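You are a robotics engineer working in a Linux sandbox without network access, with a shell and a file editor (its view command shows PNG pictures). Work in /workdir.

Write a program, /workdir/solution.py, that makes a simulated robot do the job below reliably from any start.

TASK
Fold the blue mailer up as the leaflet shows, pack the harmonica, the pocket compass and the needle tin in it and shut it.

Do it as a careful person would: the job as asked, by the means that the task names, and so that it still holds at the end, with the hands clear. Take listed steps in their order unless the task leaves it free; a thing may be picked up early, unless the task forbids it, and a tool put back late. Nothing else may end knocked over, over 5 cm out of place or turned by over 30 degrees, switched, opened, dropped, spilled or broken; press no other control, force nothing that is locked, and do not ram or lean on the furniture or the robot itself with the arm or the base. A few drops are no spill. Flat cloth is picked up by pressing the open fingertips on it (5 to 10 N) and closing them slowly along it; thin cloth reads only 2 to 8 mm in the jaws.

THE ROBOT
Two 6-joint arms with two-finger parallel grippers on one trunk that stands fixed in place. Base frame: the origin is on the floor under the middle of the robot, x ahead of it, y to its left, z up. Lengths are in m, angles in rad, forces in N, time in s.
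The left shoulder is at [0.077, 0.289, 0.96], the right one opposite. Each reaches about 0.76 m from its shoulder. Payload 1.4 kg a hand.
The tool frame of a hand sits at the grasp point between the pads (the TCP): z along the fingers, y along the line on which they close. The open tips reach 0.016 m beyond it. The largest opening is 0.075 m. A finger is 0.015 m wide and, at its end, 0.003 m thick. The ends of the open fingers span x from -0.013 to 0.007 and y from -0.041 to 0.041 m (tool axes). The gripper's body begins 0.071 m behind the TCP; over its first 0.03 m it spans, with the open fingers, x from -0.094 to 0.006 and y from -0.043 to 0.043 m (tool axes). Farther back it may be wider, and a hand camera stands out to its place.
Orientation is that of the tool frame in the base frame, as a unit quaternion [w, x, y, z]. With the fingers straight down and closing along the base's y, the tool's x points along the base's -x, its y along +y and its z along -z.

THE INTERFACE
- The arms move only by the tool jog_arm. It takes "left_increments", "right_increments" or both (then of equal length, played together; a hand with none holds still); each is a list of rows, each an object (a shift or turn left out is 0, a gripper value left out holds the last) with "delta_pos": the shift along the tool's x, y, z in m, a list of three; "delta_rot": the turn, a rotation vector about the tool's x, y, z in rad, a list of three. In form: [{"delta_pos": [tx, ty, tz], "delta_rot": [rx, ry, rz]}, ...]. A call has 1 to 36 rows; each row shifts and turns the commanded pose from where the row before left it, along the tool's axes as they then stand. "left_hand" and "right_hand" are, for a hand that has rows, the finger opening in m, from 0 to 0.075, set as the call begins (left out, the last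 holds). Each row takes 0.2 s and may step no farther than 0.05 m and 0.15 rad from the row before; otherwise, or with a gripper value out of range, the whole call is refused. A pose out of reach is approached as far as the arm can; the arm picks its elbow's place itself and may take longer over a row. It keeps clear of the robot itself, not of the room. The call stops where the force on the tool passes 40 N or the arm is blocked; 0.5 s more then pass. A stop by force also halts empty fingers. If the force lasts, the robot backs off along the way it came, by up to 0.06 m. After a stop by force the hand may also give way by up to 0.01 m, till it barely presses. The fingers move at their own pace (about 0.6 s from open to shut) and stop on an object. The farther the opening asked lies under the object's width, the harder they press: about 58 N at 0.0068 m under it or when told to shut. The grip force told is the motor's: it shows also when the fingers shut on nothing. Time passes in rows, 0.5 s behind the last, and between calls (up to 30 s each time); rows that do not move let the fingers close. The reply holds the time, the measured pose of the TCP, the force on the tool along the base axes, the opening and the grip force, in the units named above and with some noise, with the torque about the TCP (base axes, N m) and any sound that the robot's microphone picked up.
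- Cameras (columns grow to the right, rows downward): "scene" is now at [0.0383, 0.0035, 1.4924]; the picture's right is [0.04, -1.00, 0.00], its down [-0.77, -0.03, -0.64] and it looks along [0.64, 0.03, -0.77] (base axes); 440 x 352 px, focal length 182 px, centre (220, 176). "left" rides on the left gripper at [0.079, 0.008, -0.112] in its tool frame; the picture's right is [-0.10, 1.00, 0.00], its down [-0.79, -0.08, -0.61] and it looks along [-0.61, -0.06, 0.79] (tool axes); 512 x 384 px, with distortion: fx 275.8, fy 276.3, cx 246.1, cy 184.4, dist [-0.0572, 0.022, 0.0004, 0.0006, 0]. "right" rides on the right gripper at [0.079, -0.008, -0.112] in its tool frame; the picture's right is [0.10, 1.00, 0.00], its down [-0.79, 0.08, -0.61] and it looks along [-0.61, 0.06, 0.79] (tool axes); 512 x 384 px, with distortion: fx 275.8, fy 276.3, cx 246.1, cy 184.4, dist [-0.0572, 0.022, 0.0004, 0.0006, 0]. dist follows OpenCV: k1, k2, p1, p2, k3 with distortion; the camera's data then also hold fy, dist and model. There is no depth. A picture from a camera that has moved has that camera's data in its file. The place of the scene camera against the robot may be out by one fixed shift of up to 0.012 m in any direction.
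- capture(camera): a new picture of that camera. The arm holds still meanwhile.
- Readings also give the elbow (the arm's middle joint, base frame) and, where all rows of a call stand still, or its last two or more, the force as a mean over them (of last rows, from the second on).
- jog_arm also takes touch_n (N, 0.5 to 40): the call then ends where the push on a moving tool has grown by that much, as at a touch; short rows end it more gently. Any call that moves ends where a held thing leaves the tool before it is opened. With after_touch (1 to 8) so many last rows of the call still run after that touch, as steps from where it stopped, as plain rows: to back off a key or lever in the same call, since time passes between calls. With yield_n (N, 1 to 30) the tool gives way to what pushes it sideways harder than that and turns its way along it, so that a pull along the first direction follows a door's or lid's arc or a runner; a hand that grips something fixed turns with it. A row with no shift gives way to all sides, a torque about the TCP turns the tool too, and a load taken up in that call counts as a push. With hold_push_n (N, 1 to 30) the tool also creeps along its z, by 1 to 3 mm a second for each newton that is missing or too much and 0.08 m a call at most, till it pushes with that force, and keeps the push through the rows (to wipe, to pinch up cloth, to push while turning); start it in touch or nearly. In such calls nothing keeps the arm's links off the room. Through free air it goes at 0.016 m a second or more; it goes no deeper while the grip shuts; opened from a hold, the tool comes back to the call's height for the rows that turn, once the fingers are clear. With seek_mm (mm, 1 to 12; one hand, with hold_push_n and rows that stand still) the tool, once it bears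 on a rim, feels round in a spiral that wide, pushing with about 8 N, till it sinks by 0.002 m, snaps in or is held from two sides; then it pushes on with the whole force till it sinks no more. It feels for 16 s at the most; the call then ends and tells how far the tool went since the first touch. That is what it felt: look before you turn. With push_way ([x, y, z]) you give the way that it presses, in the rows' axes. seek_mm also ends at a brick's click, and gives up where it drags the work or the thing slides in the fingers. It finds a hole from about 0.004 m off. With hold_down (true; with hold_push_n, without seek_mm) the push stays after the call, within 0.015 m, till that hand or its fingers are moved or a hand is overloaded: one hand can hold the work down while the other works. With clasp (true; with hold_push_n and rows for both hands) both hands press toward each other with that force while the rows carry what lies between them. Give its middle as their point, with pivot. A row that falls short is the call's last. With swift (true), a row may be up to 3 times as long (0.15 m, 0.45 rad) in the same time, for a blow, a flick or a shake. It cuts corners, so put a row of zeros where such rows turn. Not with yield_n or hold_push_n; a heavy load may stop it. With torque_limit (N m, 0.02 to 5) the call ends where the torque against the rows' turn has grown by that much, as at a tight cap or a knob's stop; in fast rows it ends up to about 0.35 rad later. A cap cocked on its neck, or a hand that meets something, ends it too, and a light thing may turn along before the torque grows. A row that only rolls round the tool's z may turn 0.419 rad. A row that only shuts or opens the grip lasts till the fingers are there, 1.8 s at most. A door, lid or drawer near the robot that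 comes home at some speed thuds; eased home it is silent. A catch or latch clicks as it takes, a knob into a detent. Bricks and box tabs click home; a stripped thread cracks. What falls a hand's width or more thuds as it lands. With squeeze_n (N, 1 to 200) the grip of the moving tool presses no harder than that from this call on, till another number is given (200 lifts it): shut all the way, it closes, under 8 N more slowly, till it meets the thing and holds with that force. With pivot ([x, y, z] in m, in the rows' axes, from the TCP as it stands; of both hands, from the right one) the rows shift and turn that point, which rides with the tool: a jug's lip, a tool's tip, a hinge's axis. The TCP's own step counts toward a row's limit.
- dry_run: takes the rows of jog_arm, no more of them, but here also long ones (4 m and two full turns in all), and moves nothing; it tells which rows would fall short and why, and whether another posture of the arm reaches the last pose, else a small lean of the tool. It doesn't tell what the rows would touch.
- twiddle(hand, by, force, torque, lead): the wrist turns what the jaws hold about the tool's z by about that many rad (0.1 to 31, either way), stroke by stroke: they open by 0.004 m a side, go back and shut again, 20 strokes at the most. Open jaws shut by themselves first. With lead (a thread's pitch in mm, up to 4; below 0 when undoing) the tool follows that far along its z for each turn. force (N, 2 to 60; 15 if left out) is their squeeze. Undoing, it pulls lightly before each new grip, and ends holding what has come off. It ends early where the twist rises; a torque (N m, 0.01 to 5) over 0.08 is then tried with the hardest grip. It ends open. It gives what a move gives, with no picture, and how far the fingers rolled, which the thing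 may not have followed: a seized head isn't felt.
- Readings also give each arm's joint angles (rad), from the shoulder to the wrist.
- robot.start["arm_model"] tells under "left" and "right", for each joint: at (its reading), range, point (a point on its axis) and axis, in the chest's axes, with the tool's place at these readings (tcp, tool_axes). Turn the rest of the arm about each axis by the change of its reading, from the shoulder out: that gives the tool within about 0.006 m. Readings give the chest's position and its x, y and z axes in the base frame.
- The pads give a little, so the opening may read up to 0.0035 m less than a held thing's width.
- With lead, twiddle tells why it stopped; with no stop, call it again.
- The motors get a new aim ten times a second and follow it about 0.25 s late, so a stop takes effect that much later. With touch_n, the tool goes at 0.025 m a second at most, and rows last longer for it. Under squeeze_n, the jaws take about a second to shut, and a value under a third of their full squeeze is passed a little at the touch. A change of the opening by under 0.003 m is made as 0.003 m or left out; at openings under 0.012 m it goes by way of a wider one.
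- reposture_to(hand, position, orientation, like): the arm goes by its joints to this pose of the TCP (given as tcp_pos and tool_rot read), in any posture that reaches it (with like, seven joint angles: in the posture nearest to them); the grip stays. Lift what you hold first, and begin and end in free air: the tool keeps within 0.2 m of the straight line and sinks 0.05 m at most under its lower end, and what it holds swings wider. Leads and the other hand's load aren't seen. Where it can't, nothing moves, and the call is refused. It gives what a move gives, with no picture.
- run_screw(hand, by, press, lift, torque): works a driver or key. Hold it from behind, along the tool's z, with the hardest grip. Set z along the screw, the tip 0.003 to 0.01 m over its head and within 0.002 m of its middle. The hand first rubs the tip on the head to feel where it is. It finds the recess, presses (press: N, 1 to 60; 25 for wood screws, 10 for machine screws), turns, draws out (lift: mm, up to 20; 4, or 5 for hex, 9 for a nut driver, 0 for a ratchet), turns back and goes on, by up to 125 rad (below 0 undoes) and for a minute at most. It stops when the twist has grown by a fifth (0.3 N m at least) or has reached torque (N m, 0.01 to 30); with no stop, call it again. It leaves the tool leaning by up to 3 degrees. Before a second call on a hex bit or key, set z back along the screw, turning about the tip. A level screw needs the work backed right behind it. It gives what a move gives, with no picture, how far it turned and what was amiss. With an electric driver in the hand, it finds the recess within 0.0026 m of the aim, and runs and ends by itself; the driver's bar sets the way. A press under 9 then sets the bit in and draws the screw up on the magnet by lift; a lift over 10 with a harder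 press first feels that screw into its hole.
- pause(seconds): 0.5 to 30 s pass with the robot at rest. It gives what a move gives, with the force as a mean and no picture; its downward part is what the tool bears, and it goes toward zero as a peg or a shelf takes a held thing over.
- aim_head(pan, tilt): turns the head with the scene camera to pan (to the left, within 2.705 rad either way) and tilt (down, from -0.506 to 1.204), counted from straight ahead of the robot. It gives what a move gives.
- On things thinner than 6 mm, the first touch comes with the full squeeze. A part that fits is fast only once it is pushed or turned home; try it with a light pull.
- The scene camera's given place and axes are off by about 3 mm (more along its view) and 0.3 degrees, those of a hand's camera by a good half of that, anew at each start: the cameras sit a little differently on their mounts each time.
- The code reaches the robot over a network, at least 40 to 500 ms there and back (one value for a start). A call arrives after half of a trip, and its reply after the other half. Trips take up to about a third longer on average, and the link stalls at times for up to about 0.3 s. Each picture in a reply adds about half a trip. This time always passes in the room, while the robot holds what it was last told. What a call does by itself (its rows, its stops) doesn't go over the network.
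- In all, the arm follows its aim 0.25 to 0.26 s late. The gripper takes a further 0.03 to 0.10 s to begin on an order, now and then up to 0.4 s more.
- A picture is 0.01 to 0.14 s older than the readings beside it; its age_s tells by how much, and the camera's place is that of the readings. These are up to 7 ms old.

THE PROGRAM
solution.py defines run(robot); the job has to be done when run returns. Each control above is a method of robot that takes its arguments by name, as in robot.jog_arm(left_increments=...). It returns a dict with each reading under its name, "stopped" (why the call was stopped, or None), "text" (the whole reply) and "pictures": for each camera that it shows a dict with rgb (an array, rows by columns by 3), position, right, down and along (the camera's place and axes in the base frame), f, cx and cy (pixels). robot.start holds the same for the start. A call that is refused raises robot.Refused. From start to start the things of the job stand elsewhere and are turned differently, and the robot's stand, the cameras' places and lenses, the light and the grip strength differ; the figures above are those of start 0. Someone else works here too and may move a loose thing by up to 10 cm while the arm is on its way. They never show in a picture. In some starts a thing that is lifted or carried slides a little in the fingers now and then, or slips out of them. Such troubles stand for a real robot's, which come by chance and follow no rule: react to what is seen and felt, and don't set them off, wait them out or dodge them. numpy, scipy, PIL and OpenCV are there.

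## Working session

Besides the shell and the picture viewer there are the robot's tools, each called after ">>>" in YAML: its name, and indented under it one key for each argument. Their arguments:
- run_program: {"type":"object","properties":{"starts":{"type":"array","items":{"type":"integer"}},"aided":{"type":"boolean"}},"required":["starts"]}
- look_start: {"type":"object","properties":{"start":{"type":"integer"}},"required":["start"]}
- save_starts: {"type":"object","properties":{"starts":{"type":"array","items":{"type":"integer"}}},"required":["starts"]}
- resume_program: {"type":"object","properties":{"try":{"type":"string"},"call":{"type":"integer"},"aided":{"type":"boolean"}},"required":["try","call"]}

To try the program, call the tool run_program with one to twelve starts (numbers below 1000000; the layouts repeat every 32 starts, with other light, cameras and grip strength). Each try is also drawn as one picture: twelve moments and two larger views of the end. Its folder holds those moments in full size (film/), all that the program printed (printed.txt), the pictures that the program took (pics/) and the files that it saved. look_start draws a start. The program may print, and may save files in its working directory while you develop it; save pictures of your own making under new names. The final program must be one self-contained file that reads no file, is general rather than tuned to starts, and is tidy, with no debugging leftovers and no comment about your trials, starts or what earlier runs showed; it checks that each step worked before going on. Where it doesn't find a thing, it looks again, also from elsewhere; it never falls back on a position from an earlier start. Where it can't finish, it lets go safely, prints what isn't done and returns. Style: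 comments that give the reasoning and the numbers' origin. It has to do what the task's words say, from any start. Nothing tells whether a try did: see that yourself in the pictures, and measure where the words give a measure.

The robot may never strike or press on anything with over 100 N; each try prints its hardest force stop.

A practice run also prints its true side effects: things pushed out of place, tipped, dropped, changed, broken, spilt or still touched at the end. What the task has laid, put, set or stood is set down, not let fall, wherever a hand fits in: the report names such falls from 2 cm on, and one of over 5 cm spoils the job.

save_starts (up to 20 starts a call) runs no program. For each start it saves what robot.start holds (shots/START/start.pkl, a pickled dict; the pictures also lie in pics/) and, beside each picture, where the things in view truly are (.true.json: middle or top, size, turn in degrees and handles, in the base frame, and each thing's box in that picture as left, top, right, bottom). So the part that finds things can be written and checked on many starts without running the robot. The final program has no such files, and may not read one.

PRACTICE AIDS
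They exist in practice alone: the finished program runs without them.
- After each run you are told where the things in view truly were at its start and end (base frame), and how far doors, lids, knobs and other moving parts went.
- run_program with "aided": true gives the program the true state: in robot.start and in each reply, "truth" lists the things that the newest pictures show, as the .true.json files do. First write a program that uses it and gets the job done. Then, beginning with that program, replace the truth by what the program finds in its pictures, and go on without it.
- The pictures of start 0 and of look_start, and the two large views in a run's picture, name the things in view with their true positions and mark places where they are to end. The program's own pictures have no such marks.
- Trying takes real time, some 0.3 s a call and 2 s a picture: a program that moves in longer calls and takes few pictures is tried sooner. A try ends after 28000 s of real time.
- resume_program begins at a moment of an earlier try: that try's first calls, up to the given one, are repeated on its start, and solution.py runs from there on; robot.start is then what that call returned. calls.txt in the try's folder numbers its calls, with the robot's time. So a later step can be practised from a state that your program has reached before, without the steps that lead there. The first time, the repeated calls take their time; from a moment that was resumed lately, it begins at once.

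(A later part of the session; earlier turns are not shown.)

```bash
cd /workdir; cat dev/n_pack.py dev/o_place.py
```

```text
GRASP = (-1, 0, 10)    # the point of the pads that holds a thing (mm, tool axes) ...
GRASP_HEIGHT = 0.010   # ... this far above its underside, which leaves the fingertips 4 mm over the table


class Packer(Worker):
    """Finds, picks up and sets down the three things."""
    grip = None   # of the thing that is being carried: the thing, the hand, its turn on the table and its tilt

    def find_things(self, things, views, tints):
        for thing in things:
            others = [other.pos for other in self.things if other.pos is not None and other is not thing]

            def allowed(places):
                return self.table.near_bare(places) & np.all([np.linalg.norm(places - p, axis=2) > 0.025 for p in others], 0)

            score, pos, yaw = thing.search(views, tints, np.array([0.5, 0.0]), (0.33, 0.69), 3 * MM, np.arange(-90, 90, 10), allowed)
            print('   found', thing.name, '%.2f' % score, pos * 1e3, yaw)
            thing.pos, thing.yaw = (pos, yaw) if score > 0.35 else (None, 0.0)

    def search_table(self, things):
        """Look the whole table over again for things that are not where they were."""
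        self.aside(*self.arms)
        views = []
        for arm in self.arms:
            views += self.look_over(arm)
            self.aside(arm)
        self.find_things(things, views, [tints_of(view, self.box) for view in views])

    def spot(self, arm, thing):
        """Look for the thing within 12 cm of where it was, then place it to a millimetre; unseen, it counts as lost."""
        views = [self.look(arm)]
        tints = [tints_of(views[0], self.box)]
        _, pos, yaw = thing.search(views, tints, thing.pos, 0.12, 3 * MM, np.arange(-90, 90, 7.5), self.table.near_bare)
        score, pos, yaw = thing.search(views, tints, pos, 0.006, MM, yaw + np.arange(-9, 10, 1.5))
        SPOTTED(self, thing, views[0], score, pos, yaw)
        thing.pos, thing.yaw = pos if score > 0.3 else None, yaw
        if thing.round and score > 0.3:
            thing.find_loop(views[0], tints[0])

    def fits(self, arm, pos, rot, opening, tree, room=0.004):
        """Whether the open hand can come down on a place, and lift off from it."""
        at = np.r_[pos, TABLE + GRASP_HEIGHT]
        postures = [arm.reaches(p, rot, GRASP) for p in (at, at + 0.04 * UP, at - 0.085 * rot[:, 2])]
        return all(postures) and self.gaps(tree, np.array([arm.balls(q[0], opening, loaded=False) for q in postures])).min() > room

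    @staticmethod
    def opening_for(thing):
        return min(0.075, thing.width + 0.024)

    def grips(self, thing, tilts):
        """The ways to take a thing, best first: hand, the hand's turn on the table, and its pitch and lean."""
        tree, found = self.obstacles(thing, lowest=0.008), []
        for arm in self.arms:
            bearing, distance = self.bearing(arm, thing.pos)
            for yaw in bearing + np.arange(-90, 91, 15) if thing.round else thing.yaw + np.array([0, 180]):
                cost = abs(wrap(yaw - bearing)) / 90 + 6 * distance
                if thing.round:   # keep the loop from under the fingers; aslant, it needs no room in the mailer
                    aside = abs(abs(wrap(thing.yaw - yaw)) - 90)
                    cost += 3 * (aside < 35) + 1 * (aside > 58)
                found += [(cost + 0.4 * rank, arm, yaw, tilt) for rank, tilt in enumerate(tilts)]
        for _, arm, yaw, (pitch, lean) in sorted(found, key=lambda grip: grip[0]):
            tilt = rot_x(lean) @ rot_y(-pitch) @ DOWN
            if self.fits(arm, thing.pos, rot_z(yaw) @ tilt, self.opening_for(thing), tree):
                yield arm, yaw, tilt

    def pick(self, thing, tilts):
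        """Take a thing and lift it by 3 cm. Returns how far ahead of the pads it sits, or None where no such grip fits."""
        body, hovering = self.body, None
        for _ in range(12):
            if thing.pos is None:
                self.search_table([thing])
                hovering = None
            if thing.pos is None:
                raise Trouble('the %s is not on the table' % thing.name)
            grip = next(self.grips(thing, tilts), None)
            if grip is None:
                return None
            arm, yaw, tilt = grip
            rot, at = rot_z(yaw) @ tilt, np.r_[thing.pos, TABLE + GRASP_HEIGHT]
            hover = at - 0.085 * rot[:, 2]
            if hovering is not arm or np.linalg.norm(arm.pose(arm.q_aim, arm.tip)[0] - hover) > 0.02:
                self.aside(body.other(arm))
                self.travel(arm, hover, rot, GRASP, self.opening_for(thing))
                body.settle(arm, within=2 * MM, rounds=2)
                hovering = arm
                self.spot(arm, thing)
                continue
            hovering = None
            body.follow(Way(arm, GRASP).to(hover, rot).to(at - 0.025 * rot[:, 2], speed=0.015))
            body.settle(arm, within=1.5 * MM)
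            body.follow(Way(arm, GRASP).to(at, speed=0.006))
            body.settle(arm, within=1.5 * MM, rounds=2)
            if arm.lag()[2] > -0.006:   # else a finger has come down on the thing
                body.rest(arm, rows=5, opening=0, squeeze_n=25)
                body.follow(Way(arm, GRASP).by(0.03 * UP * self.holds(arm, thing), speed=0.008))
            print('   pick', thing.name, arm.hand, 'gap %.1f' % (arm.gap * 1e3))
            if not self.holds(arm, thing):
                self.let_go(arm, self.opening_for(thing), back=0.085)
                continue
            spots = (thing.cloud()[::2] - 0.005 * UP - at) @ rot + np.array(GRASP) * MM
            arm.load, self.grip = np.c_[spots, np.full(len(spots), 0.008)], (thing, *grip)
            thing.pos, thing.yaw = None, thing.yaw - yaw
            ahead = self.offset(arm, thing)
            if abs(ahead) < thing.length / 6:
                return ahead
            self.lay(at[:2], yaw)   # so far from the pads, it would soon slip out
        raise Trouble('the %s could not be picked up' % thing.name)

    @staticmethod
    def holds(arm, thing):
        return -0.004 < arm.gap - thing.width < 0.007

    def offset(self, arm, thing):
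        """How far ahead of the pads' middle the held thing sits. The fingers hide much of its outline."""
        self.body.settle(arm, within=3 * MM, rounds=1)
        view, (pos, rot) = self.look(arm), arm.pose(tip=np.array(GRASP) * MM)
        ahead = unit(cross(rot[:, 1], UP))
        score, seen, _ = thing.search([view], [tints_of(view)], pos[:2], 0.025, MM, [np.arctan2(ahead[1], ahead[0]) / DEG],
                                      lambda places: np.abs((places - pos[:2]) @ rot[:2, 1]) < 0.004, pos[2] - GRASP_HEIGHT, on_wood=False)
        IN_HAND(self, thing, view, score, (seen - pos[:2]) @ ahead[:2], pos, ahead)
        return (seen - pos[:2]) @ ahead[:2] if score > 0.13 else 0.0

    def set_down(self, at, rot, opening, nudge=(0, 0, 0)):
        """Lower the carried thing the last bit and open the fingers."""
        body, (thing, arm, _, _) = self.body, self.grip
        body.follow(Way(arm, GRASP).to(at + 0.008 * UP, rot, speed=0.008))
        body.settle(arm, within=1.5 * MM, rounds=2)
        body.follow(Way(arm, GRASP).to(at + 0.002 * UP, speed=0.004).to(at + nudge, speed=0.003))
        if not self.holds(arm, thing):
            raise Trouble('the %s has slipped from the fingers' % thing.name)
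        arm.load, self.grip = Arm.load, None
        body.rest(arm, rows=3, opening=opening, squeeze_n=200)

    def lay(self, pos, yaw):
        """Put the carried thing on the table, and see where it has come to lie."""
        thing, arm, _, tilt = self.grip
        rot, at = rot_z(yaw) @ tilt, np.r_[pos, TABLE + GRASP_HEIGHT]
        self.travel(arm, at + 0.03 * UP, rot, GRASP)
        self.set_down(at, rot, self.opening_for(thing))
        self.body.follow(Way(arm, GRASP).by(-0.085 * rot[:, 2], speed=0.015))
        thing.pos, thing.yaw = pos, thing.yaw + yaw
        self.spot(arm, thing)

    def put_away(self, keep_out):
        """Lay the carried thing at the nearest place that keeps off these points and where the hand can take it again."""
        (thing, arm, _, tilt), table = self.grip, self.table
        taken = table.distance(np.vstack([keep_out] + [other.cloud()[:, :2] for other in self.things if other.pos is not None]))
        places, tree = table.places[::2, ::2].reshape(-1, 2), self.obstacles(lowest=0.008)
        reach = np.linalg.norm(places - arm.chain.point[0, :2], axis=1)
        places = places[(reach < 0.53) & (reach > 0.25) & (table.room(places) > 0.06) & (taken[table.cell(places)] > thing.width / 2 + 0.015)]
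        cost = np.linalg.norm(places - arm.pose()[0][:2], axis=1) - 2 * np.minimum(taken[table.cell(places)], 0.06)
        for pos in places[np.argsort(cost)]:
            yaw = self.bearing(arm, pos)[0]
            discs = thing.balls(pos, yaw)
            if ((taken[table.cell(discs)] > discs[:, 2] + 0.012) & (discs[:, 0] - discs[:, 2] > table.edge + 0.015)).all() and \
                    all(self.fits(arm, pos, rot_z(yaw) @ t, self.opening_for(thing), tree, 0.012) for t in (tilt, rot_y(-19) @ DOWN)):
                print('   park', thing.name, pos * 1e3)
                return self.lay(pos, yaw)
        self.lay(arm.pose(tip=np.array(GRASP) * MM)[0][:2], self.grip[2])

    def park(self, thing, keep_out):
        """Move a thing out of the way, with any grip that fits."""
        if self.pick(thing, [(22, 0), (10, 0), (0, 0), (32, 0), (10, 10), (10, -10), (42, 0), (10, 20), (10, -20), (-12, 0), (-24, 0)]) is None:
            self.rake(thing)
        else:
            self.put_away(keep_out)

    def rake(self, thing):
        """Draw a thing that no grip fits toward the middle of a hand's reach, with the shut fingertips on its top.
        The hand leans sideways, since its camera would meet the table if it pitched that far."""
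        body, tip, top = self.body, (1, 0, 14), np.r_[thing.pos, TABLE + thing.HEIGHT]
        arm = self.left if top[1] > 0 else self.right
        bearing, distance = self.bearing(arm, top)
        lean = np.interp(distance, (0.4, 0.68), (10, 52))
        rot = rot_z(bearing) @ rot_y(-lean) @ rot_z(-90 * arm.side * (lean > 30)) @ DOWN
        stroke = np.array([0.45, 0.28 * arm.side, top[2]]) - top
        stroke *= min(1, 0.09 / np.linalg.norm(stroke))
        self.aside(body.other(arm))
        self.travel(arm, top + 0.04 * UP, rot, tip, 0)
        body.settle(arm, within=2 * MM, rounds=2)
        body.follow(Way(arm, tip).to(top, speed=0.006).to(push=-6 * UP, rows=2).by(stroke, push=2 * unit(stroke) - 6 * UP, speed=0.005))
        self.ease(arm)
        body.follow(Way(arm, tip).by(0.06 * UP, speed=0.012))
        thing.pos = thing.pos + stroke[:2]
        self.spot(arm, thing)

    def in_box(self, arm, thing):
        """Whether the thing's outline shows on the mailer's floor. The harmonica's is faint, as it mirrors the card."""
        pos = self.box.point((-35, 30 * arm.side, 170))
        self.aside(self.body.other(arm))
        view = self.look_from(arm, pos, self.hand(arm, 0, np.interp(self.bearing(arm, pos)[1], (0.43, 0.55), (0, 25))))
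        score, seen, yaw = thing.search([view], [tints_of(view)], self.box.point((0, 0, 0))[:2], (0.04, 0.065), 2 * MM,
                                        np.arange(-90, 90, 6), floor=TABLE + CARD * MM, on_wood=False)
        IN_BOX(self, thing, view, score, seen, yaw)
        return score > (0.35 if thing.length > 0.06 else 0.58)

    def pack(self, thing, u, v, pitch, lean=0.0):
        """Lay a thing at (u, v) on the mailer's floor: lengthwise from front to back, or with a lean across the back.
        The last 5 mm take it toward the back, since the tuck flap needs room behind the front wall."""
        body, tilts = self.body, [(pitch, 0), (pitch - 7, 0), (pitch + 7, 0)]
        if thing.pos is None:
            self.search_table([thing])
        if thing.pos is None and any(self.in_box(arm, thing) for arm in self.arms):
            return
        for _ in range(5):
            ahead = self.pick(thing, tilts)
            if ahead is not None:
                break
            self.park(thing, self.box.cloud()[:, :2])
        else:
            raise Trouble('no grip on the %s fits into the mailer' % thing.name)
        box, (_, arm, _, tilt) = self.box, self.grip
        spin = -90 * arm.side if lean else 0
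        rot = rot_z(box.yaw) @ rot_y(-lean) @ rot_z(spin) @ tilt
        at = box.point((u, v, CARD + 11 + lean / 6)) - ahead * box.way(rot_z(spin)[:, 0])
        self.travel(arm, at + box.way((-0.025, 0, 0.11)), rot, GRASP)
        body.follow(Way(arm, GRASP).to(at + 0.066 * UP, speed=0.012))
        body.settle(arm, within=1.5 * MM)
        self.set_down(at, rot, thing.width + 0.009, box.way((0.005, 0, 0)))
        body.follow(Way(arm, GRASP).by(box.way((-0.006, 0, 0.03)), speed=0.008).by(box.way((-0.024, 0, 0.08)), speed=0.012))
        if not self.in_box(arm, thing):
            self.search_table([thing])
        if thing.pos is not None:
            raise Trouble('the %s is not in the mailer' % thing.name)


FRONT, BACK, LID, TUCK = 'front wall', 'back wall', 'lid', 'tuck flap'
PIVOT = np.array([40.0, 0, 0])   # the flat blank fits in a circle of 237 mm about this point


class Placer(Packer):
    """Makes room on the table and slides the flat blank to where both hands can work on it."""

    def take_stock(self):
        views = self.survey()
        tints = [tints_of(view, self.box) for view in views]
        self.table = table = Table(views, tints, self.box)
        self.find_things(self.things, views, tints)
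        for _ in range(2):
            lost = [thing for thing in self.things if thing.pos is None]
            if lost:
                self.search_table(lost)
        for thing in self.things:
            if thing.pos is None:
                raise Trouble('the %s is nowhere to be seen' % thing.name)
        table.take_out(self.things)
        self.choose_places()

    def choose_places(self):
        """The work is done near x = 0.42, where both arms reach best, and midway between the wall and the kit."""
        table = self.table
        strip = table.places[table.bare & (np.abs(table.places[..., 0] - 0.48) < 0.06)][:, 1]
        y = np.clip(np.percentile(strip, (2, 98)).mean() - 0.03, -0.06, 0.05)
        x = max(0.42, table.edge + 0.10)
        while table.room((x, min(y, 0) + 0.04)) < 0.252 and x > table.edge + 0.07:
            x -= 0.005
        self.crosswise = x, min(y, 0), 90.0                      # the lid to the left
        self.lengthwise = max(0.42, table.edge + 0.10), y, 0.0   # the lid away from the robot
        print('   edge %.3f' % table.edge, 'C %.3f %.3f' % (x, y), 'span', np.percentile(strip, (2, 98)) * 1e3)

    def stroke(self, box):
        """The next stroke toward the crosswise place, in five stages: of those that keep the blank 12 mm from the
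        leaflet, the one that leaves the least to do."""
        shift = (Mailer(*self.crosswise).point(PIVOT) - box.point(PIVOT))[:2]
        spin = wrap(self.crosswise[2] - box.yaw)
        if np.linalg.norm(shift) < 0.012 and abs(spin) < 4:
            return []
        shares = [(a / (np.linalg.norm(shift) // 0.14 + 1), b / (abs(spin) // 55 + 1)) for b in (1, 0.5, 0) for a in (1, 0.5)]
        for a, b in shares:
            stages = [Mailer(*(box.point(PIVOT)[:2] + s * a * shift - rot_z(yaw)[:2] @ PIVOT * MM), yaw)
                      for s in np.linspace(0, 1, 5) for yaw in [box.yaw + s * b * spin]]
            rooms = [self.table.room(stage.cloud()).min() for stage in stages]
            if min(rooms) >= min(0.012, rooms[0]):
                break
        return stages

    def clear_table(self):
        """Move the things that lie where the blank will pass, or where the hands will work close over the table."""
        clouds, stages = [], [self.box]
        while stages and len(clouds) < 40:
            clouds += [stage.cloud() for stage in stages]
            stages = self.stroke(stages[-1])
        places = self.table.places.reshape(-1, 2)
        work = np.zeros(len(places), bool)
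        for (x, y, _), right, left in ((self.crosswise, -0.3, 0.4), (self.lengthwise, -0.35, 0.35)):
            ahead, beside = (places - (x, y)).T
            work |= (np.hypot(ahead, beside) < 0.235) | ((ahead > -0.06) & (ahead < 0.10) & (beside > right) & (beside < left))
        keep_out = np.vstack([cloud[:, :2] for cloud in clouds] + [places[work]])
        distance = self.table.distance(keep_out)
        for _ in range(8):
            for thing in self.things:
                if thing.pos is None or distance[self.table.cell(thing.cloud())].min() < 0.01:
                    self.park(thing, keep_out)
                    break
            else:
                return

    def slide(self, stages):
        """A fingertip of each hand presses on the blank with 7 N, and both carry it through the stages."""
        body, tip, paths = self.body, (4, 0, 14), {}
        spots = np.array([(u, v, CARD) for u in range(-100, 251, 10) for v in range(-200, 201, 10)
                          if abs(v) <= (200 if abs(u) <= 30 else 110 if abs(u) <= 80 else 60)])
        tracks = np.array([stage.point(spots) for stage in stages])
        for arm in self.arms:
            cost = np.linalg.norm(tracks[..., :2] - (0.40, self.crosswise[1] + 0.02 + 0.17 * arm.side), axis=2).max(0)
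            cost += 5 * np.maximum(self.table.edge + 0.025 - tracks[..., 0].min(0), 0)
            paths[arm] = path = tracks[:, cost.argmin()]
            self.travel(arm, path[0] + 0.05 * UP, self.outreach(arm, path[0]), tip, 0)
        body.settle(*self.arms, within=3 * MM, rounds=1)
        self.measure(None, *self.arms)
        if np.linalg.norm(self.box.point(spots) - tracks[0], axis=1).max() > 0.012:
            return
        body.follow(*(Way(arm, tip).to(path[0] + 0.008 * UP, speed=0.012).to(path[0], speed=0.004).to(push=-7 * UP, rows=2)
                      for arm, path in paths.items()))
        ways = [Way(arm, tip) for arm in paths]
        rows = int(max(np.linalg.norm(path[1] - path[0]) for path in paths.values()) / 0.008) + 1
        for way, path in zip(ways, paths.values()):
            way.to(push=-7 * UP + 4 * unit(path[1] - path[0]), rows=2)   # 4 N is about what the blank drags with
            for before, point in zip(path, path[1:]):
                way.to(point, self.outreach(way.arm, point), push=-7 * UP + 4 * unit(point - before), rows=rows)
        body.follow(*ways)
        body.follow(*(Way(arm, tip).by(-arm.lag()[:3] * (1, 1, 0), push=-7 * UP, rows=2).to(push=np.zeros(3), rows=2)
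                      .by(0.06 * UP, speed=0.012) for arm in self.arms))
        self.box = stages[-1]
        self.measure(None, *self.arms, shift=0.02)

    def place_blank(self):
        for _ in range(12):
            stages = self.stroke(self.box)
            if not stages:
                self.box = self.box.moved(self.box.x, self.box.y, wrap(self.box.yaw))
                return
            self.slide(stages)
        raise Trouble('the blank does not slide into place')
```

```bash
cd /workdir; cat dev/p_fold.py
```

```text
SEATS = ((8, 0.3), (5, 0.5), (12, 0.3), (8, 0));SKIP=False


class Folder(Placer):
    """The hands' moves on the mailer. Card springs back by over a third of a bend, so each crease is bent to about
    145 degrees and held there to stay near 90."""

    def approach(self, arm, aim, tip, opening, loose=()):
        """Hover at the pose that aim() gives and measure the mailer from there, until the two agree."""
        for _ in range(3):
            pos, rot = aim()
            self.travel(arm, pos, rot, tip, opening)
            self.body.settle(arm, within=3 * MM, rounds=1)
            self.measure(None, *self.arms, loose=loose)
            if np.linalg.norm(aim()[0] - pos) < 0.015:
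                break

    # ---- holding the mailer

    def hold(self, arm, spot, panel='floor', lean=35, pitch=10, force=21, brace=5, via=(0, 0, 0.07)):
        """Press the shut fingers on a level panel, braced against the other hand's push."""
        body, tip, level = self.body, (5, 3 * arm.side, 14), self.box.folds.copy()

        def place():
            return self.box.folded(level).point((*spot, CARD / 2), panel) + CARD / 2 * MM * UP

        self.aside(body.other(arm))
        self.approach(arm, lambda: (place() + self.box.way(via), self.hand(arm, lean, pitch)), tip, 0)
        point = place()
        body.follow(Way(arm, tip).to(point + 0.012 * UP, self.hand(arm, lean, pitch), speed=0.02))
        body.settle(arm, within=2 * MM, rounds=2)
        body.follow(Way(arm, tip).to(point, speed=0.005).to(push=-force * UP - brace * arm.side * self.hand(arm)[:, 1], rows=4))

    def unhold(self, arm, via=(0, 0, 0.08)):
        self.body.follow(Way(arm, arm.tip / MM).by(-arm.lag()[:3] * (1, 1, 0), push=np.zeros(6), rows=3).by(self.box.way(via), speed=0.015))

    def pinch(self, arm, name, grip, opening, folds):
        """Take a panel by its faces, coming in along the fingers. The jaws set the creases to these folds.
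        grip(mailer) gives the pose."""
        def hover():
            pos, rot = grip(self.box.folded(folds))
            return pos - 0.075 * rot[:, 2], rot

        self.aside(self.body.other(arm))
        self.approach(arm, hover, TIP, opening)
        self.box = self.box.folded(folds)
        pos, rot = grip(self.box)
        self.body.follow(Way(arm, TIP).to(pos - 0.06 * rot[:, 2], rot, speed=0.012))
        self.body.settle(arm, within=2 * MM, rounds=2)
        self.body.follow(Way(arm, TIP).to(pos, speed=0.012))
        self.close_on(arm, name)

    def close_on(self, arm, name):
        """Shut gently, in two steps, and note where the hand sits on the panel."""
        thickness = 9 * MM if name == 'floor' else CARD * MM
        self.body.settle(arm, within=1.5 * MM, rounds=2)
        self.body.rest(arm, opening=thickness + 0.006)
        self.body.rest(arm, rows=3, opening=0)
        print('   pinch', name, arm.hand, '%.1f' % (arm.gap * 1e3))
        if not -0.002 < arm.gap - thickness < 0.002:
            raise Trouble('the %s hand has missed the %s' % (arm.hand, name))
        pos, rot = arm.pose(arm.q_aim, np.array(TIP) * MM)
        self.held = name, self.box.local(pos, name), self.box.frame(name)[0].T @ rot

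    def pinch_front(self, arm):
        """Take the standing front wall from above, the hand leaning away along it. Where that is toward the robot,
        a grip no nearer than x = 0.348 keeps the hand's camera 20 mm from the plate that the arms stand on."""
        tilt, v = rot_x(-30 * arm.side) @ rot_z(-90 * arm.side) @ DOWN, np.clip((self.box.x - 0.348) / MM, 12, 45) * arm.side
        self.pinch(arm, FRONT, lambda box: (box.point((-90, v, CARD / 2), FRONT), rot_z(box.yaw) @ tilt), 0.036, {FRONT: 90})

    def pinch_tuck(self, arm, fold=16):
        """Take the tuck flap from above. That holds the lid, leaning back a little so that its wings clear the sides."""
        tilt = rot_y(6 - fold) @ rot_x(-30 * arm.side) @ rot_z(-90 * arm.side) @ DOWN
        self.pinch(arm, TUCK, lambda box: (box.point((232, 35 * arm.side, CARD / 2), TUCK), rot_z(box.yaw) @ tilt), 0.06, {LID: -6, TUCK: fold})

    def pinch_side(self, arm):
        self.pinch(arm, 'floor', lambda box: (box.point((-5, 85 * arm.side, 32)), self.hand(arm, 0, 28)), 0.04, {})

    def pinch_ear(self, arm):
        """Take the folded back ear from above and bear down on it, which sets the back wall upright."""
        name = arm.hand + ' back ear'

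        def grip(box):
            rot = box.frame(name)[0] @ box.folded({BACK: 90}).frame(name)[0].T @ self.hand(arm, 0, 40)
            return box.point((82, 115 * arm.side, CARD / 2), name), rot

        self.pinch(arm, name, grip, 0.036, {name: 90})
        self.carry(arm, self.box.sweep([BACK], [self.box.folds[BACK]], [90.1], step=4))

    def carry(self, arm, states, weight=0.0):
        """Take the pinched panel through these states of the mailer, bearing down on it with a weight (N)."""
        (name, spot, rot), way = self.held, Way(arm, TIP)
        for box in states:
            way.to(box.point(spot, name), box.frame(name)[0] @ rot, push=-weight * UP)
        self.body.follow(way)
        self.box = states[-1]

    def move_to(self, arm, place, rounds=3):
        start, end = self.box.state()[:3], np.array(place)
        count = int(max(abs(end - start)[2] / 3, np.linalg.norm((end - start)[:2]) / 0.01)) + 2
        self.carry(arm, [self.box.moved(*at) for at in np.linspace(start, end, count)])
        self.body.settle(arm, within=1.5 * MM, rounds=rounds)

    def press_down(self, arm):
        self.body.follow(Way(arm, TIP).to(push=-12 * UP, rows=3))

    def roll_box(self, arm, angle):
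        """Tip the pinched mailer about the edge of its floor on the holder's side."""
        name, spot, rot = self.held
        edge, spin = self.box.point((0, 88 * arm.side, 0)), turn(self.box.way((1, 0, 0)), -angle * arm.side * DEG)
        pos, rot = edge + spin @ (self.box.point(spot, name) - edge), spin @ self.box.frame(name)[0] @ rot
        self.body.follow(Way(arm, TIP).to(push=np.zeros(6), rows=2).to(pos + angle * MM * UP, rot, rows=4))
        self.body.settle(arm, within=1.5 * MM, rounds=2)

    # ---- bending creases

    def lift(self, arm, name, spot, moment, end_on=12.0):
        """Start a flat flap: a pad presses end-on against its cut edge and carries it up to 44 degrees by friction.
        The first 21 degrees of a bend are elastic; the crease's moment (N m) grows over them."""
        body, panel, gap = self.body, PANELS[name], 30
        tip, spot = (1, gap / 2 * arm.side, 14), np.array([*spot, 0.0])
        radius = (spot - panel.hinge) @ panel.outward * MM
        self.approach(arm, lambda: (self.box.point(spot + 10 * panel.outward, name) + 0.06 * UP, self.hand(arm, 8)), tip, gap * MM)
        box, rot = self.box, self.hand(arm, 8)
        start, outward = box.point(spot, name), box.way(panel.outward, name)
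        body.follow(Way(arm, tip).to(start + 0.007 * (outward + UP), rot, speed=0.015))
        body.settle(arm, within=2 * MM, rounds=2)
        body.follow(Way(arm, tip).to(start + 0.005 * outward, push=-3 * UP, speed=0.004).to(start, push=-3 * UP - 5 * outward, rows=3)
                    .to(push=-3 * UP - end_on * outward, rows=3).to(push=-end_on * outward, rows=2))

        def station(fold, share):
            bent = box.folded({name: fold})
            along, normal = bent.way(panel.outward, name), bent.way(UP, name)
            return bent.point(spot, name), rot, normal * share * moment / radius - end_on * along, [normal]

        finger, rest = Finger(arm, tip, [7]), box.folds[name]
        if self.steer({finger: [station(fold, min(1, (fold - rest) / 21)) for fold in np.arange(rest + 2, 45, 2)]}, 3, astray=0.022):
            self.steer({finger: [station(44 - 21 * s, 1 - s) for s in np.linspace(0.2, 1, 5)]}, 5)
        self.box = box.folded({name: 12})
        body.follow(Way(arm, tip).to(push=np.zeros(3), rows=3).by(0.025 * self.box.way(panel.outward, name), speed=0.01).by(0.04 * UP, speed=0.02))

    def tilt_up(self, arm, name, spot, angle, pitch=8, seconds=0, holder=None):
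        """Slide one finger's pad under a flap's edge and raise it. Where the flap lies flat, the hand that holds the
        mailer tips it for that moment."""
        body, gap, panel = self.body, 40, PANELS[name]
        tip = (3, gap / 2 * arm.side, 16)

        def under(out):
            point = self.box.point((*spot, 0), name) + out * self.box.way(panel.outward)
            return np.r_[point[:2], TABLE + 0.006 if holder else max(TABLE + 0.004, point[2] - 0.008)]

        self.approach(arm, lambda: (under(0.04) + 0.05 * UP, self.hand(arm, 53, pitch)), tip, gap * MM)
        box, outward = self.box, self.box.way(panel.outward)
        if holder:
            self.roll_box(holder, 5)
        body.follow(Way(arm, tip).to(under(0.033), self.hand(arm, 53, pitch), speed=0.012))
        body.settle(arm, within=1.5 * MM, rounds=2)
        body.follow(Way(arm, tip).to(under(0.008), speed=0.005))
        if holder:
            self.roll_box(holder, 0)
            self.press_down(holder)

        def station(fold):
            bent = box.folded({name: fold})
            normal, along = bent.way(UP, name), bent.way(panel.outward, name)
            return bent.point((*spot, 0), name), self.hand(arm, np.interp(fold, (0, 120), (53, 38)), pitch), 3 * normal, [normal, along]

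        self.bend(Finger(arm, tip, (9, 2.5)), station, box.folds[name], angle, seconds, 0.65 * angle)
        body.follow(Way(arm, tip).to(station(0.4 * angle)[0] + 0.01 * outward, push=np.zeros(6), speed=0.008).by(0.035 * outward, speed=0.01))
        self.box = box.folded({name: 0.6 * (angle - 9)})

    def bend(self, finger, station, first, angle, seconds, back_to):
        """Push a flap to an angle, hold it, and go back with it so that it doesn't snap."""
        self.steer({finger: [station(fold) for fold in np.r_[np.arange(first, angle, 5), [angle] * 6]]})
        if seconds:
            self.robot.pause(seconds=seconds)
        self.steer({finger: [station(fold) for fold in np.arange(angle, back_to, -6)]})

    def scoop(self, arm, name, spot, pitch=22, opening=0.026):
        """Take a low flap by its faces: the lower finger goes under its edge and lifts it into line with the jaws."""
        body, panel = self.body, PANELS[name]

        def under(out):
            raised = self.box.folded({name: max(self.box.folds[name], 36)})
            along, normal = -raised.way(panel.outward, name), raised.way(UP, name)
            across = cross(normal, along)
            rot = np.array([across, normal, along]).T * (np.array([1, 1, 1]) if across[0] < 0 else np.array([-1, -1, 1]))
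            sloped = self.box.folded({name: 1.3 * max(self.box.folds[name] - 20, 0)})   # a steep flap's edge passes between the jaws
            point = self.box.point((*spot, 0), name) + out * sloped.way(panel.outward, name)
            point[2] = max(TABLE + 0.007, point[2] - 0.008)
            return point + opening / 2 * normal, rot @ rot_y(-pitch)

        self.approach(arm, lambda: (under(0.046)[0] + 0.05 * UP, under(0)[1]), TIP, opening)
        body.follow(Way(arm, TIP).to(*under(0.036), speed=0.012))
        body.settle(arm, within=2 * MM, rounds=2)
        body.follow(Way(arm, TIP).to(under(0.006)[0], speed=0.006))
        self.box = self.box.folded({name: max(self.box.folds[name], 36)})
        body.follow(Way(arm, TIP).to(self.box.point((*spot, CARD / 2), name), speed=0.005))
        self.close_on(arm, name)

    def raise_lid(self, arm):
        """Lift the back wall by the far end of the lid; a light pull along the lid keeps the creases between straight."""
        self.scoop(arm, TUCK, (253, 0))
        box, (_, spot, rot), chain = self.box, self.held, (BACK, LID, TUCK)

        def station(bent, pull):
            return (bent.point(spot, TUCK), bent.frame(TUCK)[0] @ rot, bent.way((pull, 0, 0), LID),
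                    [bent.way(UP, LID), np.r_[0, 0, 0, bent.way((0, 1, 0))]])

        finger, start = Finger(arm, TIP, (10, 0.6)), [box.folds[name] for name in chain]
        self.steer({finger: [station(bent, 1) for bent in box.sweep(chain, start, (start[0] + 15, 8, 14), (80, 8, 7), step=4)]})
        self.robot.pause(seconds=5)
        self.steer({finger: [station(bent, 0) for bent in box.sweep(chain, (80, 8, 7), (45, 2, 17), step=4)]})
        self.let_go(arm)
        self.box = box.folded({BACK: 40, LID: 0, TUCK: 17})

    def push_wall(self, arm, name, v, angle, last_lean, pitch):
        """Reach in under a wall that is raised a little, and push it over with the shut fingertips."""
        body, tip, outward = self.body, (3, -2 * arm.side, 16), PANELS[name].outward
        spot = 99.5 * outward + (0, v, 0)

        def station(fold):
            bent = self.box.folded({name: fold})
            normal, along = bent.way(UP, name), bent.way(outward, name)
            return (bent.point(spot, name), self.hand(arm, np.interp(fold, (70, 120), (56, last_lean)), pitch),
                    normal * np.clip((fold - self.box.folds[name] + 8) / 12, 0, 4), [normal, along])

        def ahead(out, up=0.0):
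            pos, rot = station(max(16, self.box.folds[name] - 25))[:2]
            return pos + self.box.way(out * outward + up * UP), rot

        far = np.interp(self.box.folds[name], (40, 80), (0.17, 0.05)) if name == BACK else 0.03   # clear of the lid
        self.approach(arm, lambda: ahead(far + 0.03, 0.02), tip, 0, loose=[name])
        if self.box.folds[name] < 15:
            raise Trouble('the %s lies too low to reach under it' % name)
        body.follow(Way(arm, tip).to(*ahead(far, 0.008 * (name == BACK)), speed=0.012))
        body.settle(arm, within=2 * MM, rounds=2)
        body.follow(Way(arm, tip).to(*ahead(0), speed=0.008))
        self.bend(Finger(arm, tip, (9, 2.5)), station, max(20, self.box.folds[name] - 20), angle, 15, 95)
        body.follow(Way(arm, tip).to(station(70)[0] + self.box.way(0.03 * outward), push=np.zeros(6), speed=0.008))
        # Near the end of the bend, the ears meet the flat side walls and are bent back a little.
        self.box = self.box.folded({name: 86, **{ear: -14 for ear in CREASES if PANELS[ear].parent == name and ear.endswith('ear')}})

    def push_flap(self, arm, name):
        """Bend an ear or a wing of the lid in with the shut fingertips."""
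        body, tip, panel = self.body, (1, 0, 11), PANELS[name]
        # Where to push (u, v), from and to which fold, the hand's last pitch, and the crease's resistance (N).
        # The ears are hard to see against the blue behind them, so the push starts behind any place where they can be.
        u, v, first, angle, pitch, force = {FRONT: (-72, 123, -54, 140, 15, 1.0), BACK: (72, 123, -35, 138, 24, 1.0),
                                            LID: (172, 119, -20, 162, 40, 1.6)}[panel.parent]

        def station(fold):
            bent = self.box.folded({name: fold})
            normal = bent.way(UP, name)
            return (bent.point((u, v * arm.side, -4), name), self.hand(arm, 52, np.interp(fold, (90, 140), (27, pitch))),
                    normal * np.clip(fold / 12, 0, force), [normal, bent.way(panel.outward, name)])

        def beside(fold, out, up):
            pos, rot = station(fold)[:2]
            return pos + self.box.way((0, out * arm.side, up)), rot

        self.approach(arm, lambda: beside(first, 0.045, 0.035), tip, 0)
        body.follow(Way(arm, tip).to(*beside(first, 0, 0), speed=0.012))
        body.settle(arm, within=2 * MM, rounds=2)
        self.bend(Finger(arm, tip, (5, 2.5)), station, first + 6, angle, 12, 75)
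        body.follow(Way(arm, tip).to(station(60)[0], push=np.zeros(6), speed=0.008).to(beside(60, 0.05, 0.03)[0], speed=0.012))
        self.box = self.box.folded({name: 84})

    def right_front(self, arm):
        """Nudge the front wall upright: a rising side levers it outward by its ear, and that ear then props the side up."""
        tip = (-1, 0, 14)

        def before(out):
            return self.box.point((-53 - out, 45 * arm.side, 50)), self.hand(arm, 25, 20)

        self.approach(arm, lambda: (before(30)[0] + 0.03 * UP, before(30)[1]), tip, 0, loose=[arm.hand + ' outer wall'])
        self.body.follow(Way(arm, tip).to(*before(22), speed=0.012))
        self.body.settle(arm, within=2 * MM, rounds=2)
        self.body.follow(Way(arm, tip).to(*before(-3), push=self.box.way((3, 0, 0)), speed=0.004).stay(10).to(*before(25), push=np.zeros(3), speed=0.008))
        self.box = self.box.folded({FRONT: 87})

    def roll_in(self, arm):
        """One finger sweeps the side over its ears and down inside, until the jaws have it double between them.
        Returns whether its tab has then clicked into the floor."""
        body, side, gap, pitch = self.body, arm.side, 50, 48
        tip, names = (4, -side * gap / 2, 15), [arm.hand + name for name in (' outer wall', ' wall top', ' inner wall')]

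        def station(v, w, lean, force, slope):
            normal, along = (self.box.way((0, side * np.sin(a * DEG), -np.cos(a * DEG))) for a in (slope, slope - 90))
            return self.box.point((26, side * v, w)), self.hand(arm, lean, pitch), force * normal, [normal, along]

        # The path (v, w, lean, force, slope of the card) follows the inner wall's end as it swings in.
        keys = [(88.3 + 108 * np.cos(a * DEG), 108 * np.sin(a * DEG), 52, 1.5 * min(1, (a - 30) / 40), a - 180) for a in range(30, 91, 5)]
        path = np.array([(88, 108, 52, 3, -90), (70, 102, 50, 3, -68), (55, 91, 45, 3, -45), (47, 78, 34, 3, -22),
                         (44.7, 66, 25, 3, 0), (42, 50, 15, 3, 20), (42, 33, 6, 3, 35)])
        if self.box.folds[names[2]] > 35:   # rolled before and sprung open: the other finger raises the outer wall
            path[:2] = (108, 80, 52, 0, -90), (80, 85, 50, 2, -68)
            keys = [path[0]]
        keys += list(np.linspace(path[:-1], path[1:], 5, axis=1)[:, 1:].reshape(-1, 5))
        self.approach(arm, lambda: (station(*keys[0])[0] + self.box.way((0, 0.04 * side, 0.01)), station(*keys[0])[1]), tip, gap * MM,
                      loose=names[:1])
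        if self.box.folds[names[0]] < 20:
            raise Trouble('the %s side has not come up' % arm.hand)
        box, stations, body.heard = self.box, [station(*key) for key in keys], ''
        body.follow(Way(arm, tip).to(*stations[0][:2], speed=0.01))
        body.settle(arm, within=2 * MM, rounds=2)
        self.steer({Finger(arm, tip, (9, 2.5)): stations + stations[-1:] * 4})
        tip, rot = (4, 0, 15), self.hand(arm, 0, pitch)
        body.follow(Way(arm, tip).to(box.point((28, side * 72, 28)), rot, push=-2 * UP, rows=3), openings={arm: 0.036})
        body.follow(Way(arm, tip).to(box.point((32, side * 82, 22)), push=-1 * UP, rows=3), openings={arm: 0.022})
        self.box = box.folded(dict.fromkeys(names, 90))
        clicked = any(self.seat(arm, pitch, *how) for how in SEATS)
        self.let_go(arm, back=0.09)
        return clicked

    def seat(self, arm, pitch, squeeze, twist):
        """The tab only finds its slot while the inner wall lies against the ears. A hard squeeze takes it there, a light
        one (N) and a twist (N m) keep it there, and the palm between the fingers presses it home from the top."""
        body, box, side, tip, palm = self.body, self.box, arm.side, (4, 0, 15), (6, 0, -71)
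        torque = box.way((side * twist, 0, 0))
        body.follow(Way(arm, tip).to(box.point((32, side * 85, 23)), self.hand(arm, 0, pitch), push=np.zeros(6), rows=3))
        body.rest(arm, rows=3, opening=0, squeeze_n=200)
        body.rest(arm, rows=3, opening=0, squeeze_n=squeeze)
        if SKIP: return False
        body.follow(Way(arm, palm).to(box.point((-28, side * 84, 66)), self.hand(arm, -2, pitch), push=np.r_[-10 * UP, torque], speed=0.004))
        body.rest(arm, rows=1)
        body.follow(Way(arm, palm).to(push=np.r_[-19 * UP, torque], rows=3))
        body.rest(arm, rows=3)
        body.rest(arm, rows=2, opening=0.016, squeeze_n=200)
        return 'click' in body.heard

    def bend_tuck(self, arm):
        """Bend the pinched tuck flap forward as far as the wrist can follow; 4 N keep the mailer from tipping."""
        chain = (LID, TUCK)
        self.carry(arm, self.box.sweep(chain, [self.box.folds[name] for name in chain], (-7, 48), (-10, 86), step=3), weight=4)
        WATCH(self, {Finger(arm, TIP, [0]): 0}, 0)
        self.robot.pause(seconds=5)
        self.carry(arm, self.box.sweep(chain, (-10, 86), (-3, 48), step=3), weight=2)

    def back_up(self, arm):
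        """Set the shut fingertips behind the back wall, as a stop that keeps the mailer from sliding away."""
        tip = (5, 0, 13)

        def behind(out, back):
            rot = self.hand(arm, 55, -4)
            return self.box.point((53 + out, 0, 48)) - back * rot[:, 2], rot

        self.approach(arm, lambda: behind(18, 0.03), tip, 0)
        self.body.follow(Way(arm, tip).to(*behind(10, 0), speed=0.012))
        self.body.settle(arm, within=1.5 * MM, rounds=2)
        self.body.follow(Way(arm, tip).to(*behind(0, 0), speed=0.003))

    def close_lid(self, arm, tuck=120):
        """Straddle the corner between lid and tuck flap: the front finger pushes the flap down, the jaws carry the
        corner as a wedge into the mailer, and the rear finger presses the lid home. The flap passes the front wall
        from 107 degrees on, and at 115 it meets the wings. Bent beyond 130 it would no longer press on that wall,
        which is what holds the lid."""
        body, v, chain = self.body, 8 * arm.side, (LID, TUCK)

        def hand(pitch):
            return rot_z(self.box.yaw) @ rot_y(-pitch) @ rot_x(-20 * arm.side) @ rot_z(-90 * arm.side) @ DOWN

        def on_tuck(bent, force, pitch=1, closing=0):
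            normal, out = bent.way(UP, TUCK), np.interp(bent.folds[TUCK], (50, 110, tuck), (37, 44, 40))
            return (bent.point((214.1 + out, v, 0), TUCK), hand(pitch), force * normal + closing * bent.way(UP, LID),
                    [normal, bent.way((1, 0, 0), TUCK)])

        def wedge(fold):
            return on_tuck(self.box.folded({LID: fold, TUCK: tuck}), 4.5, 1 + fold / 2, min(1.5, fold / 10))

        def on_lid(fold, pitch, force):
            bent = self.box.folded({LID: fold})
            normal = bent.way(UP, LID)
            return bent.point((214.1 - 42, v, 0), LID), hand(pitch), force * normal, [normal, bent.way((1, 0, 0), LID)]

        def jaws(gap, side, station):
            finger.tip = (2, side * arm.side * gap / 2, 16)
            body.follow(finger.way([station] * 2), openings={arm: gap * MM})
            WATCH(self, {finger: 0}, gap)
            finger.make_up(station[3])

        finger = Finger(arm, (2, -arm.side * 26, 16), (3, 2.5))
        self.approach(arm, lambda: (on_tuck(self.box, 0)[0] + 0.04 * UP, hand(10)), finger.tip, 0.052)
        lid, first = (self.box.folds[name] for name in chain)
        body.follow(Way(arm, finger.tip).to(on_tuck(self.box, 0)[0] + 0.01 * UP, hand(1), speed=0.008))
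        body.settle(arm, within=1.5 * MM, rounds=3)
        self.steer({finger: [on_tuck(bent, min(2.5, (bent.folds[TUCK] - first) / 8)) for bent in self.box.sweep(chain, (lid, first), (lid + 2, 90), (0, 110), step=4)]})
        finger = Finger(arm, finger.tip, (1.5, 7), (-7, -4))
        jaws(40, -1, wedge(2))
        self.steer({finger: [wedge(fold) for fold in [*range(4, 46, 3), *range(46, 69, 2), 68, 68]]})
        for _ in range(5):
            if arm.lag()[2] > -0.003:
                break
            self.steer({finger: [wedge(68)] * 2})
        else:
            raise Trouble('the tuck flap does not pass the front wall')
        finger = Finger(arm, finger.tip, (5, 2.5))
        for gap, pitch in ((48, 24), (54, 14), (66, 8)):
            jaws(gap, 1, on_lid(69, pitch, 2.5))
        self.steer({finger: [on_lid(fold, 8, 4) for fold in [*range(72, 94, 3), 94, 94]]})
        self.robot.pause(seconds=5)
        body.follow(Way(arm, finger.tip).by(0.06 * UP, push=np.zeros(3), speed=0.004))
        self.box = self.box.folded({LID: 90, TUCK: 90})

    def press_lid(self, arm):
        """Press the lid down near its front edge. Returns how high above the table the fingertips have come to rest."""
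        self.box = self.box.folded({LID: 90, TUCK: 90})
        self.hold(arm, (190, 15 * arm.side), LID, lean=10, pitch=15, force=14, brace=0)
        self.robot.pause(seconds=10)
        height = arm.pose(tip=arm.tip)[0][2] - TABLE
        self.unhold(arm)
        return height
```

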